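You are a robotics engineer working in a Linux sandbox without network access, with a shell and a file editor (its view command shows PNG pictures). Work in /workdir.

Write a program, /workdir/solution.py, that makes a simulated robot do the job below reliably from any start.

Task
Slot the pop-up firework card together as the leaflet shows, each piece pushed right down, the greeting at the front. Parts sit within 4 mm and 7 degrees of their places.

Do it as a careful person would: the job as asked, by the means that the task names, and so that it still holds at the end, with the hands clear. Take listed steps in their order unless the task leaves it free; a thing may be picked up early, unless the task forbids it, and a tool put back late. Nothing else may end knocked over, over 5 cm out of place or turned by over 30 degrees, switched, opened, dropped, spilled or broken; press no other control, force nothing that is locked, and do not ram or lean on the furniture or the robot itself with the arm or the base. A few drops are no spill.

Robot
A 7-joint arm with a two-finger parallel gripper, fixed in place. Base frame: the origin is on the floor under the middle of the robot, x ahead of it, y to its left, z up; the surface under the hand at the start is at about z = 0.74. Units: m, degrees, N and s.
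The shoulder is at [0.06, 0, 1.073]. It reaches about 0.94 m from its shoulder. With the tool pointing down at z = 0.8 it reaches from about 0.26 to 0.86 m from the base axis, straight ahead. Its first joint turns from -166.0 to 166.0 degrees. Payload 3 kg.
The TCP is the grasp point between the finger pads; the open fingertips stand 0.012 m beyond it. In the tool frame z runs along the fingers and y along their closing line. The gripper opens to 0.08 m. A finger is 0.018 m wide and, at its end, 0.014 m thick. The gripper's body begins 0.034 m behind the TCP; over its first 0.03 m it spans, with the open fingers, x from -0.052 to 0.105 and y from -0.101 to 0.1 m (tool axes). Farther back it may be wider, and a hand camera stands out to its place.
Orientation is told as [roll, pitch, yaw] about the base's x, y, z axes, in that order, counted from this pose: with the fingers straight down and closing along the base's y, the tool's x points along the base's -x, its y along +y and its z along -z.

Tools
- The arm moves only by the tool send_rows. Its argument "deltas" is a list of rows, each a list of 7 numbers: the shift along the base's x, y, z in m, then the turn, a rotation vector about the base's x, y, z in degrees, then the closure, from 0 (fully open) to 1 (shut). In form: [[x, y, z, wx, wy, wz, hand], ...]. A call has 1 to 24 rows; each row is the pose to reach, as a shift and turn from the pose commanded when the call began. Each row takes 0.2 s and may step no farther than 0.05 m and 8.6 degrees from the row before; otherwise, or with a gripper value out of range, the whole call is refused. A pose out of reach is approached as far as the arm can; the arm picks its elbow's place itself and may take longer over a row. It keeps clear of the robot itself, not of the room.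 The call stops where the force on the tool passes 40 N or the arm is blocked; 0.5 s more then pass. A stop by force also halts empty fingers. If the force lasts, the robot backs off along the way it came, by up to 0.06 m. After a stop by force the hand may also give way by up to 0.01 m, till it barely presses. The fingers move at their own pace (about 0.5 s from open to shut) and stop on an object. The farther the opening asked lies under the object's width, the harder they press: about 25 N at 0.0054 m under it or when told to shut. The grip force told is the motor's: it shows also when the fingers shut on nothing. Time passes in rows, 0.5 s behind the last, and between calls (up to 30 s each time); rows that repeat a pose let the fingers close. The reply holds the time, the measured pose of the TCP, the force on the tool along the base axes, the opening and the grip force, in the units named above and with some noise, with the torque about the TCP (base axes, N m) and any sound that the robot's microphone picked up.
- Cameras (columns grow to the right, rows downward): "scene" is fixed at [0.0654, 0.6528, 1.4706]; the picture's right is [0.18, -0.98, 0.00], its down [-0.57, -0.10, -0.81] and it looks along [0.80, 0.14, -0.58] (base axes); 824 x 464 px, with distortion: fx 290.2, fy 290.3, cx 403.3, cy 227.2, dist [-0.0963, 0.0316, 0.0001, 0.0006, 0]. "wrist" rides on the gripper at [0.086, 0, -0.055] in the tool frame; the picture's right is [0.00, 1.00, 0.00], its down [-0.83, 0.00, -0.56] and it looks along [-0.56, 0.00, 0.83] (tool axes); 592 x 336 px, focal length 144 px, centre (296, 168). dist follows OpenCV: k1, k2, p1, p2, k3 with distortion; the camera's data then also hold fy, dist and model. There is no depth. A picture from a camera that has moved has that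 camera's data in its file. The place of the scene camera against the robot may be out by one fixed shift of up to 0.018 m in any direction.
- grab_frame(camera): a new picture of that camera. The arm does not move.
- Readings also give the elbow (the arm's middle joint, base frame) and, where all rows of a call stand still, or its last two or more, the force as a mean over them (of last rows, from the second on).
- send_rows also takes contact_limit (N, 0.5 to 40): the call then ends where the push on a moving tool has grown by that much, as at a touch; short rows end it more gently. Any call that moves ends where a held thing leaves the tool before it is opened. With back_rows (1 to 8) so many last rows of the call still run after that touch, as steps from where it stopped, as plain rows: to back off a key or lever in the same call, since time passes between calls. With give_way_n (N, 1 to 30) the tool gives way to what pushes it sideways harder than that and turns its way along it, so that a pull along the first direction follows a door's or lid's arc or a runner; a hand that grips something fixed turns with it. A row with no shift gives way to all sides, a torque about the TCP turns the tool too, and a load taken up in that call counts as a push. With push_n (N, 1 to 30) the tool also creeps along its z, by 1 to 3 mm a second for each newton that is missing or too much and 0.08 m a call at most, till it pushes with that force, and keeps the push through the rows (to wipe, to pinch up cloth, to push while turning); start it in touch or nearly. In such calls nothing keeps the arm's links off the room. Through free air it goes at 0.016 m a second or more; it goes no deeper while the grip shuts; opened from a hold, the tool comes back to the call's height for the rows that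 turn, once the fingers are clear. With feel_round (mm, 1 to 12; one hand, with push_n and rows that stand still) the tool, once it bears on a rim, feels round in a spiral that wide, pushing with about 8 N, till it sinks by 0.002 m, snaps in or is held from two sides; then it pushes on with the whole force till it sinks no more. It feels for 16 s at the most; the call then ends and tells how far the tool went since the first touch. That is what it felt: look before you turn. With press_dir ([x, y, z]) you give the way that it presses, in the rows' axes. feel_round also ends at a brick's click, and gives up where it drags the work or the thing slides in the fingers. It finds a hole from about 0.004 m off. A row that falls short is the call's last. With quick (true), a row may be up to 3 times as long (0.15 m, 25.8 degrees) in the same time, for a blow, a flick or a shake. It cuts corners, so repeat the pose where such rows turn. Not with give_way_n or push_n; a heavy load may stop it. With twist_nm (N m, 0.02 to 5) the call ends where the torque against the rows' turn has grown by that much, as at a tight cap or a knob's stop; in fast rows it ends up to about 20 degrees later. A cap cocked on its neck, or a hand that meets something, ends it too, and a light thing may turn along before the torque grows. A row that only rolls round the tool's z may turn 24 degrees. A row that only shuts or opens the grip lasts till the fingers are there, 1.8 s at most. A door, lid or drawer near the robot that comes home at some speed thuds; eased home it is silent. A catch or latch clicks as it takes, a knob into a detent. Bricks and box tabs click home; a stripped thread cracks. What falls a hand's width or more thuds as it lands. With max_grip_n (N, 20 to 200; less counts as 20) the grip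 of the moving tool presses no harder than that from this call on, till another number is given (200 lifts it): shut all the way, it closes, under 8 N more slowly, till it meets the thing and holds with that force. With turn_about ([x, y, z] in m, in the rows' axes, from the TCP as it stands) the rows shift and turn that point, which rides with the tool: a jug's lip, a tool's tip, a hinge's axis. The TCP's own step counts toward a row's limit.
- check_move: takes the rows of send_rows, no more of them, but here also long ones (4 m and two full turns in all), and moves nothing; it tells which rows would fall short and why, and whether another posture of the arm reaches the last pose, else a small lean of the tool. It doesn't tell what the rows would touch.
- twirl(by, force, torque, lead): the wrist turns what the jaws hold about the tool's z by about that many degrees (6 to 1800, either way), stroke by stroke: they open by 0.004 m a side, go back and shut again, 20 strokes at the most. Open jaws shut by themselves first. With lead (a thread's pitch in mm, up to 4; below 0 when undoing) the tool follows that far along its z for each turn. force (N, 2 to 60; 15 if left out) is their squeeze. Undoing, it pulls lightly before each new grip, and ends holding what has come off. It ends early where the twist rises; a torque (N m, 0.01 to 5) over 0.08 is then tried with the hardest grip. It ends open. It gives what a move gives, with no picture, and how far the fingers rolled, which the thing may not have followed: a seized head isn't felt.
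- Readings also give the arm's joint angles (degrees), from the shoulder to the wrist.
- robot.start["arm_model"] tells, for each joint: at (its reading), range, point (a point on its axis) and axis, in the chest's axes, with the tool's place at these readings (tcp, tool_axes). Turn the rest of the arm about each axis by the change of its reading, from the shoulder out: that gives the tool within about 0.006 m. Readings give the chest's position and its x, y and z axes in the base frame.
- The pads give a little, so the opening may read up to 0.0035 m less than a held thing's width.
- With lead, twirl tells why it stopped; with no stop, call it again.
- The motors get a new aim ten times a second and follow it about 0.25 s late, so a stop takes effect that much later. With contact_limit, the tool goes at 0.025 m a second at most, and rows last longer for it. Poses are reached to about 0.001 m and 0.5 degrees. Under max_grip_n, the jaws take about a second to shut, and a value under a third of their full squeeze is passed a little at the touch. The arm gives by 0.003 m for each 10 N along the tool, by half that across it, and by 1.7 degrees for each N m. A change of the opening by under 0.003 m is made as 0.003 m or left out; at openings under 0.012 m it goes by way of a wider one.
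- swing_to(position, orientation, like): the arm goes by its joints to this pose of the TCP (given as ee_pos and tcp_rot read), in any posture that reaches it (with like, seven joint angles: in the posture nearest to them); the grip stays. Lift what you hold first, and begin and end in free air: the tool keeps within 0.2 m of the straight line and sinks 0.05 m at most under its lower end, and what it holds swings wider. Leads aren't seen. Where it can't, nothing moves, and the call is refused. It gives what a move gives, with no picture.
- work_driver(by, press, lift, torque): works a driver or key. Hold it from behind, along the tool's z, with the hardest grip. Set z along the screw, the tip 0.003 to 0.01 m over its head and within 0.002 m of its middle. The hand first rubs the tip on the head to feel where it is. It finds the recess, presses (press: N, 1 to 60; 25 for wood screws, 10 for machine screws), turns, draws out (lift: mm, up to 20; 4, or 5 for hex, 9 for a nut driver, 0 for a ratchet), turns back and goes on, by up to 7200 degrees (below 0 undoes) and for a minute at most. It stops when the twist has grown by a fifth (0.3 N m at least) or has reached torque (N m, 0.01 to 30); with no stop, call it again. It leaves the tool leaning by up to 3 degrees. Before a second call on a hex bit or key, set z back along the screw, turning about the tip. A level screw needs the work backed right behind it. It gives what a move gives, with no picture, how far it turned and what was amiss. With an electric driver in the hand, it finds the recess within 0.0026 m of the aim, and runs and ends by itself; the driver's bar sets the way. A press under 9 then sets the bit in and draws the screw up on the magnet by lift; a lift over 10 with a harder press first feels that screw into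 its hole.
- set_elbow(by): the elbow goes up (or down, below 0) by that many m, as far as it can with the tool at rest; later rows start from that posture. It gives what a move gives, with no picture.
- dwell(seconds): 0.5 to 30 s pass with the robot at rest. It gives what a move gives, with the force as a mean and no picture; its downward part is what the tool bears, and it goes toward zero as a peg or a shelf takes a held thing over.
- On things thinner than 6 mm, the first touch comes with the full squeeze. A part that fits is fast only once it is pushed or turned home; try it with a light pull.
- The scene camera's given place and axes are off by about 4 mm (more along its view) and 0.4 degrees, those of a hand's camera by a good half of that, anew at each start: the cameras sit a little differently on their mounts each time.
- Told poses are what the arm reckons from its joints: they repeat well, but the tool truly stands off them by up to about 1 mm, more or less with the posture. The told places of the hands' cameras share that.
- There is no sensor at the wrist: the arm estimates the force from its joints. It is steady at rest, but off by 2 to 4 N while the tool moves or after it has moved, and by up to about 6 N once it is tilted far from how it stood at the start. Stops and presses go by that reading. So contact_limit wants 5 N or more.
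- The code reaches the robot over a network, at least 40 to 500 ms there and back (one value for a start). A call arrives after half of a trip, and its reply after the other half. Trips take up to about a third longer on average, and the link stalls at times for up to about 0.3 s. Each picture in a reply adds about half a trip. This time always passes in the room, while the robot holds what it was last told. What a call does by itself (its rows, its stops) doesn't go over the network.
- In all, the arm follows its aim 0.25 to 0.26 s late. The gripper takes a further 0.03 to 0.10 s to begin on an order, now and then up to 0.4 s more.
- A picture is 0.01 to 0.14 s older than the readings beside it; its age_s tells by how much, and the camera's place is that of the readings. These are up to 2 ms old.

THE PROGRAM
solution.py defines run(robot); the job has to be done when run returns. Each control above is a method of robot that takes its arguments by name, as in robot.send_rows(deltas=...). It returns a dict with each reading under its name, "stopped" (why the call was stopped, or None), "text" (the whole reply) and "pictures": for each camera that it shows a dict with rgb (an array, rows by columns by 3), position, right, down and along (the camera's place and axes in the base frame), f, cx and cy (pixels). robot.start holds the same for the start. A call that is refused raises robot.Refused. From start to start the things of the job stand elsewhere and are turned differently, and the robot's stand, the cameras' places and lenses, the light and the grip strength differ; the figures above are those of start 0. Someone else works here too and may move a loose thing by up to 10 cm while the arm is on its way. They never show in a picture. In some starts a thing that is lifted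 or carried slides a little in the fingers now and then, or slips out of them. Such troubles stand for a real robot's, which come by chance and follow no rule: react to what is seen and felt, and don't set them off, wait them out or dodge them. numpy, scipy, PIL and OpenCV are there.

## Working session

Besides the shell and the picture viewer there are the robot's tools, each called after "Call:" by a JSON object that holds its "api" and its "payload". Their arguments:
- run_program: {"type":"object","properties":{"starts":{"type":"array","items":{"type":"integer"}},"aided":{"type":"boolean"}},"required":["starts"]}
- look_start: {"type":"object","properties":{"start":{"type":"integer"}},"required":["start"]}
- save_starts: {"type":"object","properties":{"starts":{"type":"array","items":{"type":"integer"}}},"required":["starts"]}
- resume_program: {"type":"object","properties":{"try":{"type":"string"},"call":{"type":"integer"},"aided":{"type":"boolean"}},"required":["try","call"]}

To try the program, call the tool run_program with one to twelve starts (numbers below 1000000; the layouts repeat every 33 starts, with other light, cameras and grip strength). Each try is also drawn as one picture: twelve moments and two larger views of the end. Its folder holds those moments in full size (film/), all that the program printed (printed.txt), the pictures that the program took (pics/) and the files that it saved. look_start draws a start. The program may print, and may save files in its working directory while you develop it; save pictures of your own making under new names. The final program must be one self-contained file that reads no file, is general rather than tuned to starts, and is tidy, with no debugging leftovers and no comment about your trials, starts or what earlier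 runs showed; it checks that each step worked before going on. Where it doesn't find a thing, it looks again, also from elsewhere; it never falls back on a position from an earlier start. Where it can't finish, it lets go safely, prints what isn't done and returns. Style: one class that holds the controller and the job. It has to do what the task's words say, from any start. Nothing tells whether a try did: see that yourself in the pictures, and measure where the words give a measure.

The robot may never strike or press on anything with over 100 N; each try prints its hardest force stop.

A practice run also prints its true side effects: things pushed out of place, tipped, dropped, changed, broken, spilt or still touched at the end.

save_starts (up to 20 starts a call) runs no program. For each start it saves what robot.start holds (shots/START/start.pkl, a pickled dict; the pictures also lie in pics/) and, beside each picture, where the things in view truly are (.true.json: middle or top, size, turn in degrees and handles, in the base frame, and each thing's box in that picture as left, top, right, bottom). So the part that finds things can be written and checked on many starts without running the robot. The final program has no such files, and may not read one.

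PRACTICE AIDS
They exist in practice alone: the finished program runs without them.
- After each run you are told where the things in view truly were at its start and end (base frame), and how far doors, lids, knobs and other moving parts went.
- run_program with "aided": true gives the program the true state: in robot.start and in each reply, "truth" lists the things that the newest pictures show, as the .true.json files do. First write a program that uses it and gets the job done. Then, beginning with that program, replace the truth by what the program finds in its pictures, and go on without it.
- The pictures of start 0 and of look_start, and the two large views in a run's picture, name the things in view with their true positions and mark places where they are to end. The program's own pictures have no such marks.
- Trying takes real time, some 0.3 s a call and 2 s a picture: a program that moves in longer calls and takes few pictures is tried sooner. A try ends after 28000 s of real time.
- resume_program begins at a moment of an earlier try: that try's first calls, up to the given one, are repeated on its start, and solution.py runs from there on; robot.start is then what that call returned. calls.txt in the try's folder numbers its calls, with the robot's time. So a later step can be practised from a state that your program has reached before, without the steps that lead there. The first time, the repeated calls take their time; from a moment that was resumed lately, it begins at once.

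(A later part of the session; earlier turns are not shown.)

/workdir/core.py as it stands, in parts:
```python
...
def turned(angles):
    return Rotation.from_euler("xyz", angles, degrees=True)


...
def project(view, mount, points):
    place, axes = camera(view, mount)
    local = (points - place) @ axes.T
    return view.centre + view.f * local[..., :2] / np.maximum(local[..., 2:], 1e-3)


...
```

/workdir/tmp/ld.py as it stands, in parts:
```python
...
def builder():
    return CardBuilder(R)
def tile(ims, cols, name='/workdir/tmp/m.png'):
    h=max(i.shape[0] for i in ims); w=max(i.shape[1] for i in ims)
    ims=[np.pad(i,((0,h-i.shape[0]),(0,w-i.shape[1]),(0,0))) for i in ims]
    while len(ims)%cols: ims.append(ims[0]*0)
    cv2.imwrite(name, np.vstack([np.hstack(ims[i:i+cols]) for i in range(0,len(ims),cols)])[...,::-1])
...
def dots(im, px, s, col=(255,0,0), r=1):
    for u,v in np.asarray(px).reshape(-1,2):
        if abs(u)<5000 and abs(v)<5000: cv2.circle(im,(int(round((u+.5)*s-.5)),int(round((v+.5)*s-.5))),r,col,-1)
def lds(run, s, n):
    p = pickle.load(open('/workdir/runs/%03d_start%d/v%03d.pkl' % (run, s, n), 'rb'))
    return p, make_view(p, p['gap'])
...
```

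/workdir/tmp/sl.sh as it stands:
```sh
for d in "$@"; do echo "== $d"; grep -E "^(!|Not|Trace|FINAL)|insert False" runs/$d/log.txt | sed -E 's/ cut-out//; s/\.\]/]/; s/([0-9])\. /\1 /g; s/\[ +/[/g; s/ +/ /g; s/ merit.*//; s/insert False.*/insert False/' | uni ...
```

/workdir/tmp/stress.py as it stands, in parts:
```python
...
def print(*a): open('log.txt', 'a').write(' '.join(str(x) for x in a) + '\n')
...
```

```bash
cd /workdir; N=32 sh tmp/sl.sh 040_start27 040_start28
```

```text
== 040_start27
! DROP left strut call 60 v 17 [178 -59 70]
! seek v20 left strut 0.13/0.42 [411 -30 21] yaw -85 roll 0 tilt 53 err [0 1 2.] 129
! grip None
! FAILED left strut
! DROP middle strut call 82 v 22 [161 -60 70]
! seek v25 middle stru 0.16/0.57 [407 -29 20] yaw -86 roll 0 tilt 118 err [-1 1 2.] 123
! grip None
! FAILED middle strut
! DROP right strut call 104 v 27 [161 -59 71]
! seek v30 right strut 0.46/0.57 [455 -36 23] yaw -86 roll 0 tilt 0 err [-0 -0 0.] 0
! grip w3 pitch 0 ready 1 stands 0
9  insert False
! ERROR the short pink does not go into its slots
! FAILED short pink
6  insert False
! slip at call 583 insert short yellow [248 -18 142]
! seek v70 short yello 0.36 [249 -20 33] yaw -4 roll 3 tilt 4 err [1 -0 -2.] 0
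! grip w3 pitch -3 ready 1 stands 0
8  insert False
! ERROR the short yellow does not go into its slots
! FAILED short yellow
! DROP short teal call 840 v 89 [40 -39 205]
! seek v96 short teal 0.33 [217 -42 35] yaw -10 roll -3 tilt 7 err [-1 0 3.] 2
! grip w3 pitch 3 ready 1 stands 0
9  insert False
! ERROR the medium yellow does not go into its slots
! FAILED medium yellow
9  insert False
! ERROR the medium teal does not go into its slots
! FAILED medium teal
! DROP medium pink call 1433 v 140 [39 -12 229]
! seek v143 medium pink 0.34 [241 5 48] yaw -7 roll -2 tilt 4 err [2 0 0.] 1
== 040_start28
! DROP left strut call 80 v 19 [-40 0 130]
! seek v22 left strut 0.15/0.47 [265 -20 33] yaw -87 roll -21 tilt 94 err [-0 1 2.] 90
! grip None
! FAILED left strut
! DROP middle strut call 101 v 24 [258 -52 69]
! seek v27 middle stru 0.11/0.62 [492 -48 20] yaw -87 roll 0 tilt 120 err [-1 0 2.] 124
! grip None
! FAILED middle strut
! DROP right strut call 123 v 29 [259 -51 70]
! seek v32 right strut 0.09/0.61 [491 -48 20] yaw -87 roll 0 tilt 118 err [-1 -0 2.] 123
! grip None
! FAILED right strut
! DROP short pink call 147 v 34 [-40 -38 205]
! seek v41 short pink 0.74 [143 -112 1] yaw 0 roll 0 tilt 90 err [-0 0 0.] 90
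! grip w35 pitch 40 ready 0 stands 0
! ERROR the hand did not get to [0.458 0.376 0.785]: out of reach
! FAILED short pink
9  insert False
! ERROR the short yellow does not go into its slots
! FAILED short yellow
9  insert False
! ERROR the short teal does not go into its slots
! FAILED short teal
9  insert False
! ERROR the medium yellow does not go into its slots
! FAILED medium yellow
! DROP medium teal call 769 v 100 [-166 -8 229]
! seek v103 medium teal 0.76 [88 -67 21] yaw -3 roll -31 tilt 86 err [-1 -1 1.] 87
! grip w35 pitch -20 ready 0 stands 1
! seek v107 medium teal 0.48 [-168 -96 16] yaw 88 roll -9 tilt 86 err [-0 1 1.] 85
! grip w7 pitch 0 ready 0 stands 0
! seek v111 medium teal 0.38 [-190 -74 16] yaw 5 roll -3 tilt 83 err [-0 -1 1.] 85
```

```bash
cd /workdir; awk '/DROP medium yellow/,/FAILED/' runs/040_start26/log.txt | grep -v track | cut -c1-150 | head -50; cat > tmp/s8.py <<'E'
from ld import *
run,s=int(sys.argv[1]),int(sys.argv[2]); ims=[]
for n in map(int,sys.argv[3:]):
    p,v=lds(run,s,n); ims.append(cv2.resize(np.clip(v.rgb*140,0,255).astype(np.uint8)[60:290,186:406],None,fx=1.8,fy=1.8,interpolation=cv2.INTER_CUBIC))
tile(ims,4)
E
cd tmp; python3 s8.py 40 26 63 64 65 66 67 68 69 70
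```

```text
! DROP medium yellow cut-out call 364 v 63 [-40. -12. 177.]
Trouble: dropped.
   loose 0.3165264129638672 [0.564 0.344 0.767]
! seek v66 medium yell 0.32 [223. -20.  72.] yaw -9 roll 1 tilt 1 err [ 2. -0.  1.] 1
!  grip w3 pitch -1 ready 1 stands 1 merit 34.5
   slide [ 0.2  -7.78 -3.75]
   STOP stopped in row 12: the force on the tool changed by as much as was ask [0.561 0.343 0.863] [-0.6, -2.1, 0.8]
   insert False off [-0.4  1.1  4.9] [ 0.4 -0.1  0.4] [-0.6, -2.1, 0.8]
   slide [ 0.32 -7.31 -4.15]
   STOP stopped in row 12: the force on the tool changed by as much as was ask [0.562 0.342 0.863] [0.8, -0.2, 1.0]
   insert False off [0.5 0.5 5.7] [0.  0.1 0.1] [0.8, -0.2, 1.0]
   slide [ 0.32 -7.1  -4.04]
   STOP stopped in row 12: the force on the tool changed by as much as was ask [0.563 0.343 0.863] [-0.4, -0.4, 1.5]
   insert False off [-0.1  0.8  5.6] [ 0.2 -0.   0. ] [-0.4, -0.4, 1.5]
   slide [ 0.37 -7.04 -4.29]
   STOP stopped in row 12: the force on the tool changed by as much as was ask [0.561 0.344 0.863] [1.0, -1.2, 1.7]
   insert False off [-0.2 -0.2  5.9] [0.3 0.1 0.2] [1.0, -1.2, 1.7]
   slide [ 0.36 -6.81 -4.13]
   STOP stopped in row 12: the force on the tool changed by as much as was ask [0.563 0.342 0.863] [-1.0, 0.1, 1.5]
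   insert False off [-0.7  0.1  5.8] [ 0.1 -0.  -0.1] [-1.0, 0.1, 1.5]
   slide [ 0.37 -6.95 -4.24]
   insert False off [ 0.7 -0.4 -5.3] [-0.1 -0.1 -0.1] [-0.5, -0.2, 0.7]
   slide [ 0.33 -7.33 -4.23]
   STOP stopped in row 12: the force on the tool changed by as much as was ask [0.565 0.341 0.864] [0.7, -1.6, 1.0]
   insert False off [-0.2  0.6  5.7] [0.  0.3 0.2] [0.7, -1.6, 1.0]
   slide [ 0.4  -7.12 -4.5 ]
   insert False off [-0.1 -0.1 -5.8] [0.3 0.1 0.1] [0.5, 0.2, 0.8]
   slide [ 0.32 -7.24 -4.13]
   STOP stopped in row 12: the force on the tool changed by as much as was ask [0.563 0.343 0.863] [0.2, -1.0, 1.2]
   insert False off [ 0.  -0.3  5.7] [ 0.  -0.2 -0.3] [0.2, -1.0, 1.2]
! ERROR the medium yellow cut-out does not go into its slots
   SOUND ['heard: thud']
! FAILED medium yellow cut-out
```

View /workdir/tmp/m.png

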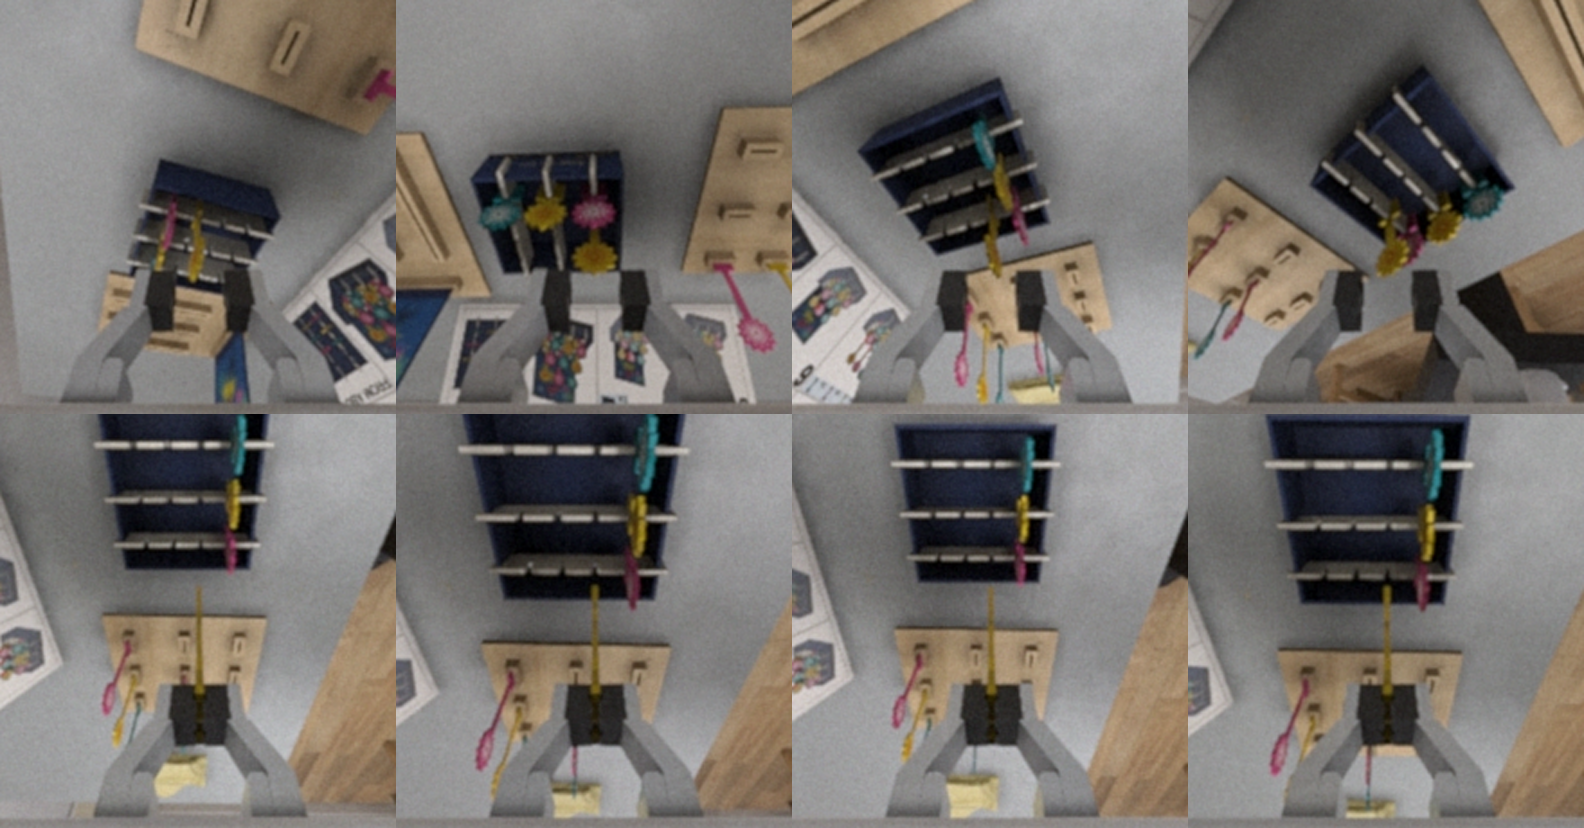

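```bash
cd /workdir; grep "   slide" runs/040_start26/log.txt | head -7; grep -B1 "   slide" runs/040_start26/log.txt | grep -o "v[0-9]*" | head -9 | tr '\n' ' '; cat > tmp/s9.py <<'E'
from ld import *
run,s=int(sys.argv[1]),int(sys.argv[2]); ims=[]; b=builder()
for n in map(int,sys.argv[3:]):
    p,v=lds(run,s,n); piece=[q for q in b.pieces if q.name==p['held']][0]
    im=cv2.resize(np.clip(v.rgb*220,0,255).astype(np.uint8),None,fx=7,fy=7,interpolation=cv2.INTER_CUBIC)
    px=project(v,p['mount'],np.array(p['ee'])+turned(p['rot']).apply(piece.ends+p['foot'])); dots(im,px,7,(255,0,0),3)
    ims.append(im[140*7:260*7,276*7:316*7]); print(n,p['held'],p['foot'],px.ravel(),p['gap'])
tile(ims,6)
E
cd tmp; python3 s9.py 40 26 52 56 60 68 70
```

```text
   slide [ 0.34  0.07 -0.02]
   slide [ 0.43 -2.72 -0.38]
   slide [-0.37 -0.25 -0.  ]
   slide [-0.37  0.18  0.26]
   slide [-0.52 -0.3   0.1 ]
   slide [-0.22  0.31  0.24]
   slide [ 0.2  -7.78 -3.75]
v025 v033 v046 v051 v055 v059 v068 v070 v072 Traceback (most recent call last):
  File "/workdir/tmp/s9.py", line 4, in <module>
    p,v=lds(run,s,n); piece=[q for q in b.pieces if q.name==p['held']][0]
                            ~~~~~~~~~~~~~~~~~~~~~~~~~~~~~~~~~~~~~~~~~~^^^
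IndexError: list index out of range
```

View /workdir/tmp/m.png

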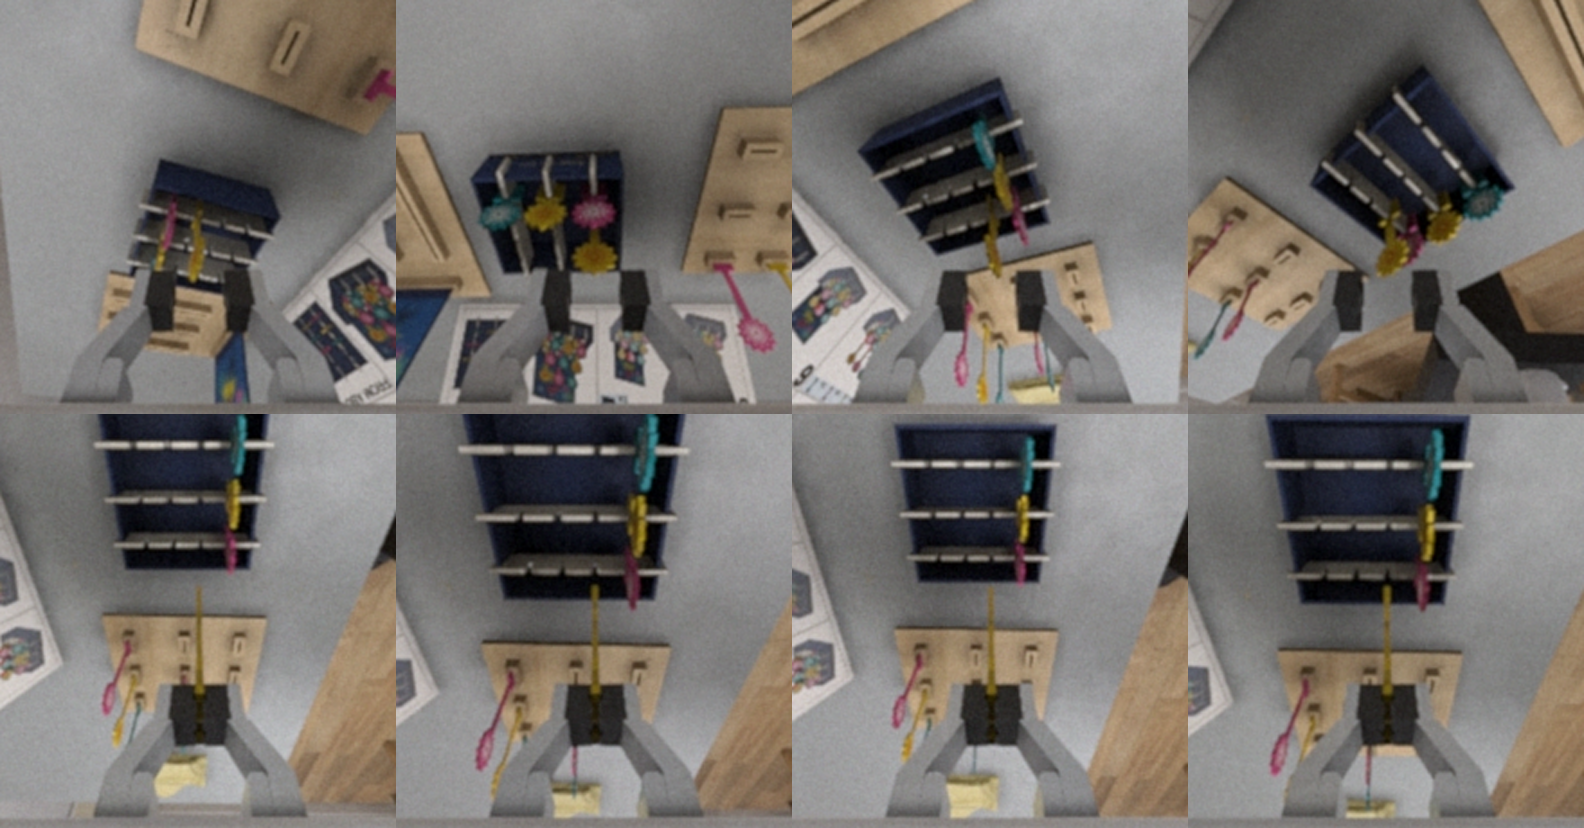

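```bash
cd /workdir/tmp; python3 s9.py 40 26 51 55 59 68 70
```

```text
51 short pink cut-out [-0.001  0.    -0.059] [295.953 166.512 295.983 224.089] 0.0025
55 short yellow cut-out [ 0.     0.    -0.058] [296.011 168.104 296.042 226.841] 0.0031
59 short teal cut-out [-0.     0.    -0.059] [296.33  167.202 296.62  224.788] 0.0023
68 medium yellow cut-out [-0.     0.    -0.086] [296.061 153.37  296.423 223.817] 0.0031
70 medium yellow cut-out [-0.     0.    -0.086] [296.702 153.183 297.514 223.41 ] 0.0031
```

View /workdir/tmp/m.png

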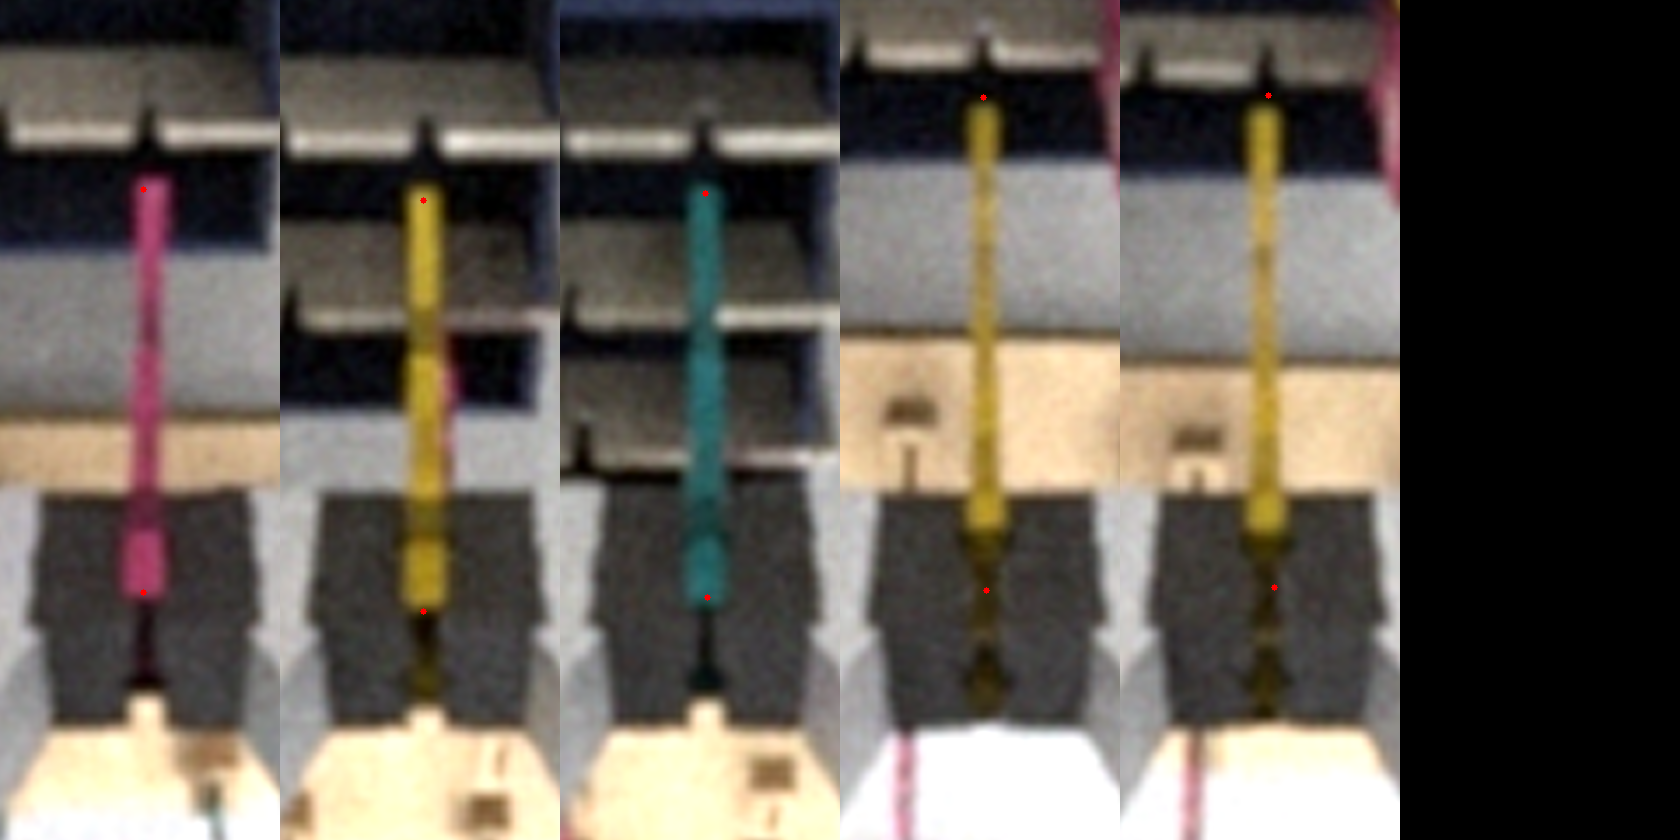

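```bash
cd /workdir; cat > solution.py <<'E'
import numpy as np, pickle
def run(robot):
    for rows in ([[0,0,0,0,0,0,0]], [[0.6,0,0,0,0,0,0]], [[0,0,0,0,0,200,0]], [[0,0,0,0,0,-200,0]], [[-0.2,0,-0.1,0,80,0,0]]):
        r=robot.check_move(deltas=rows); print({k:v for k,v in r.items() if k not in('pictures',)})
E
cd tmp; cat > s10.py <<'E'
from ld import *
ims=[]
for run,s,n in [(40,29,103),(40,29,104),(40,29,105),(40,29,106),(40,29,107),(40,29,108),(40,29,109),(40,29,110),(40,26,110),(40,26,111),(40,26,112),(40,26,113)]:
    p,v=lds(run,s,n); ims.append(np.clip(v.rgb*140,0,255).astype(np.uint8)[0:290,96:496])
tile(ims,4)
E
python3 s10.py
```

```text
(no output)
```

Call:
{"api": "resume_program", "payload": {"try": "034_start24", "call": 2}}

```text
start 24: the program ran to its end; ended at 5 s after 5 calls; force stops 0; side effects: none; picture: runs/041_start24/film.png
truly, at the start (base frame, m): pop-up card base middle [0.566, 0.355, 0.765], turned 12.0 degrees; slotted card strut middle [0.737, 0.277, 0.763], turned 23.0 degrees; slotted card strut middle [0.761, 0.222, 0.763], turned 23.0 degrees; slotted card strut middle [0.784, 0.166, 0.763], turned 23.0 degrees; short firework cut-out middle [0.38, 0.519, 0.781], turned -42.0 degrees; short firework cut-out middle [0.429, 0.475, 0.781], turned -42.0 degrees; short firework cut-out middle [0.331, 0.563, 0.781], turned -42.0 degrees; medium firework cut-out middle [0.479, 0.531, 0.794], turned -42.0 degrees; medium firework cut-out middle [0.381, 0.619, 0.794], turned -42.0 degrees; medium firework cut-out middle [0.43, 0.575, 0.794], turned -42.0 degrees; tall firework cut-out middle [0.433, 0.677, 0.807], turned -42.0 degrees; tall firework cut-out middle [0.531, 0.588, 0.807], turned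 -42.0 degrees; tall firework cut-out middle [0.482, 0.632, 0.807], turned -42.0 degrees; night sky backdrop middle [0.874, 0.269, 0.818], turned -67.0 degrees; cut-out board middle [0.43, 0.575, 0.751], turned -42.0 degrees
truly, at the end (base frame, m): pop-up card base middle [0.566, 0.355, 0.765], turned 12.0 degrees; slotted card strut middle [0.737, 0.277, 0.763], turned 23.0 degrees; slotted card strut middle [0.761, 0.222, 0.763], turned 23.0 degrees; slotted card strut middle [0.784, 0.166, 0.763], turned 23.0 degrees; short firework cut-out middle [0.38, 0.519, 0.781], turned -42.0 degrees; short firework cut-out middle [0.429, 0.475, 0.781], turned -42.0 degrees; short firework cut-out middle [0.331, 0.563, 0.781], turned -42.0 degrees; medium firework cut-out middle [0.479, 0.531, 0.794], turned -42.0 degrees; medium firework cut-out middle [0.381, 0.619, 0.794], turned -42.0 degrees; medium firework cut-out middle [0.43, 0.575, 0.794], turned -42.0 degrees; tall firework cut-out middle [0.433, 0.677, 0.807], turned -42.0 degrees; tall firework cut-out middle [0.531, 0.588, 0.807], turned -42.0 degrees; tall firework cut-out middle [0.482, 0.632, 0.807], turned -42.0 degrees; night sky backdrop middle [0.874, 0.269, 0.818], turned -67.0 degrees; cut-out board middle [0.43, 0.575, 0.751], turned -42.0 degrees
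{'stopped': None, 'text': 'every row is in reach', 'every row is in reach': ''}
{'stopped': None, 'text': 'would fall short: row 1 (row 1: the arm is stretched; short by 0.046 m and 0.0 degrees; no clear posture reaches the last pose from here; it does with the tool turned by [17.0, -24.0, 0.0] degrees about the base axes)', 'would fall short': 'row 1 (row 1: the arm is stretched; short by 0.046 m and 0.0 degrees; no clear posture reaches the last pose from here; it does with the tool turned by [17.0, -24.0, 0.0] degrees about the base axes)'}
{'stopped': None, 'text': 'every row is in reach', 'every row is in reach': ''}
{'stopped': None, 'text': "would fall short: row 1 (row 1: the arm would meet the robot's body; short by 0.0 m and 56.0 degrees; another posture of the arm reaches the last pose)", 'would fall short': "row 1 (row 1: the arm would meet the robot's body; short by 0.0 m and 56.0 degrees; another posture of the arm reaches the last pose)"}
{'stopped': None, 'text': 'every row is in reach', 'every row is in reach': ''}
```

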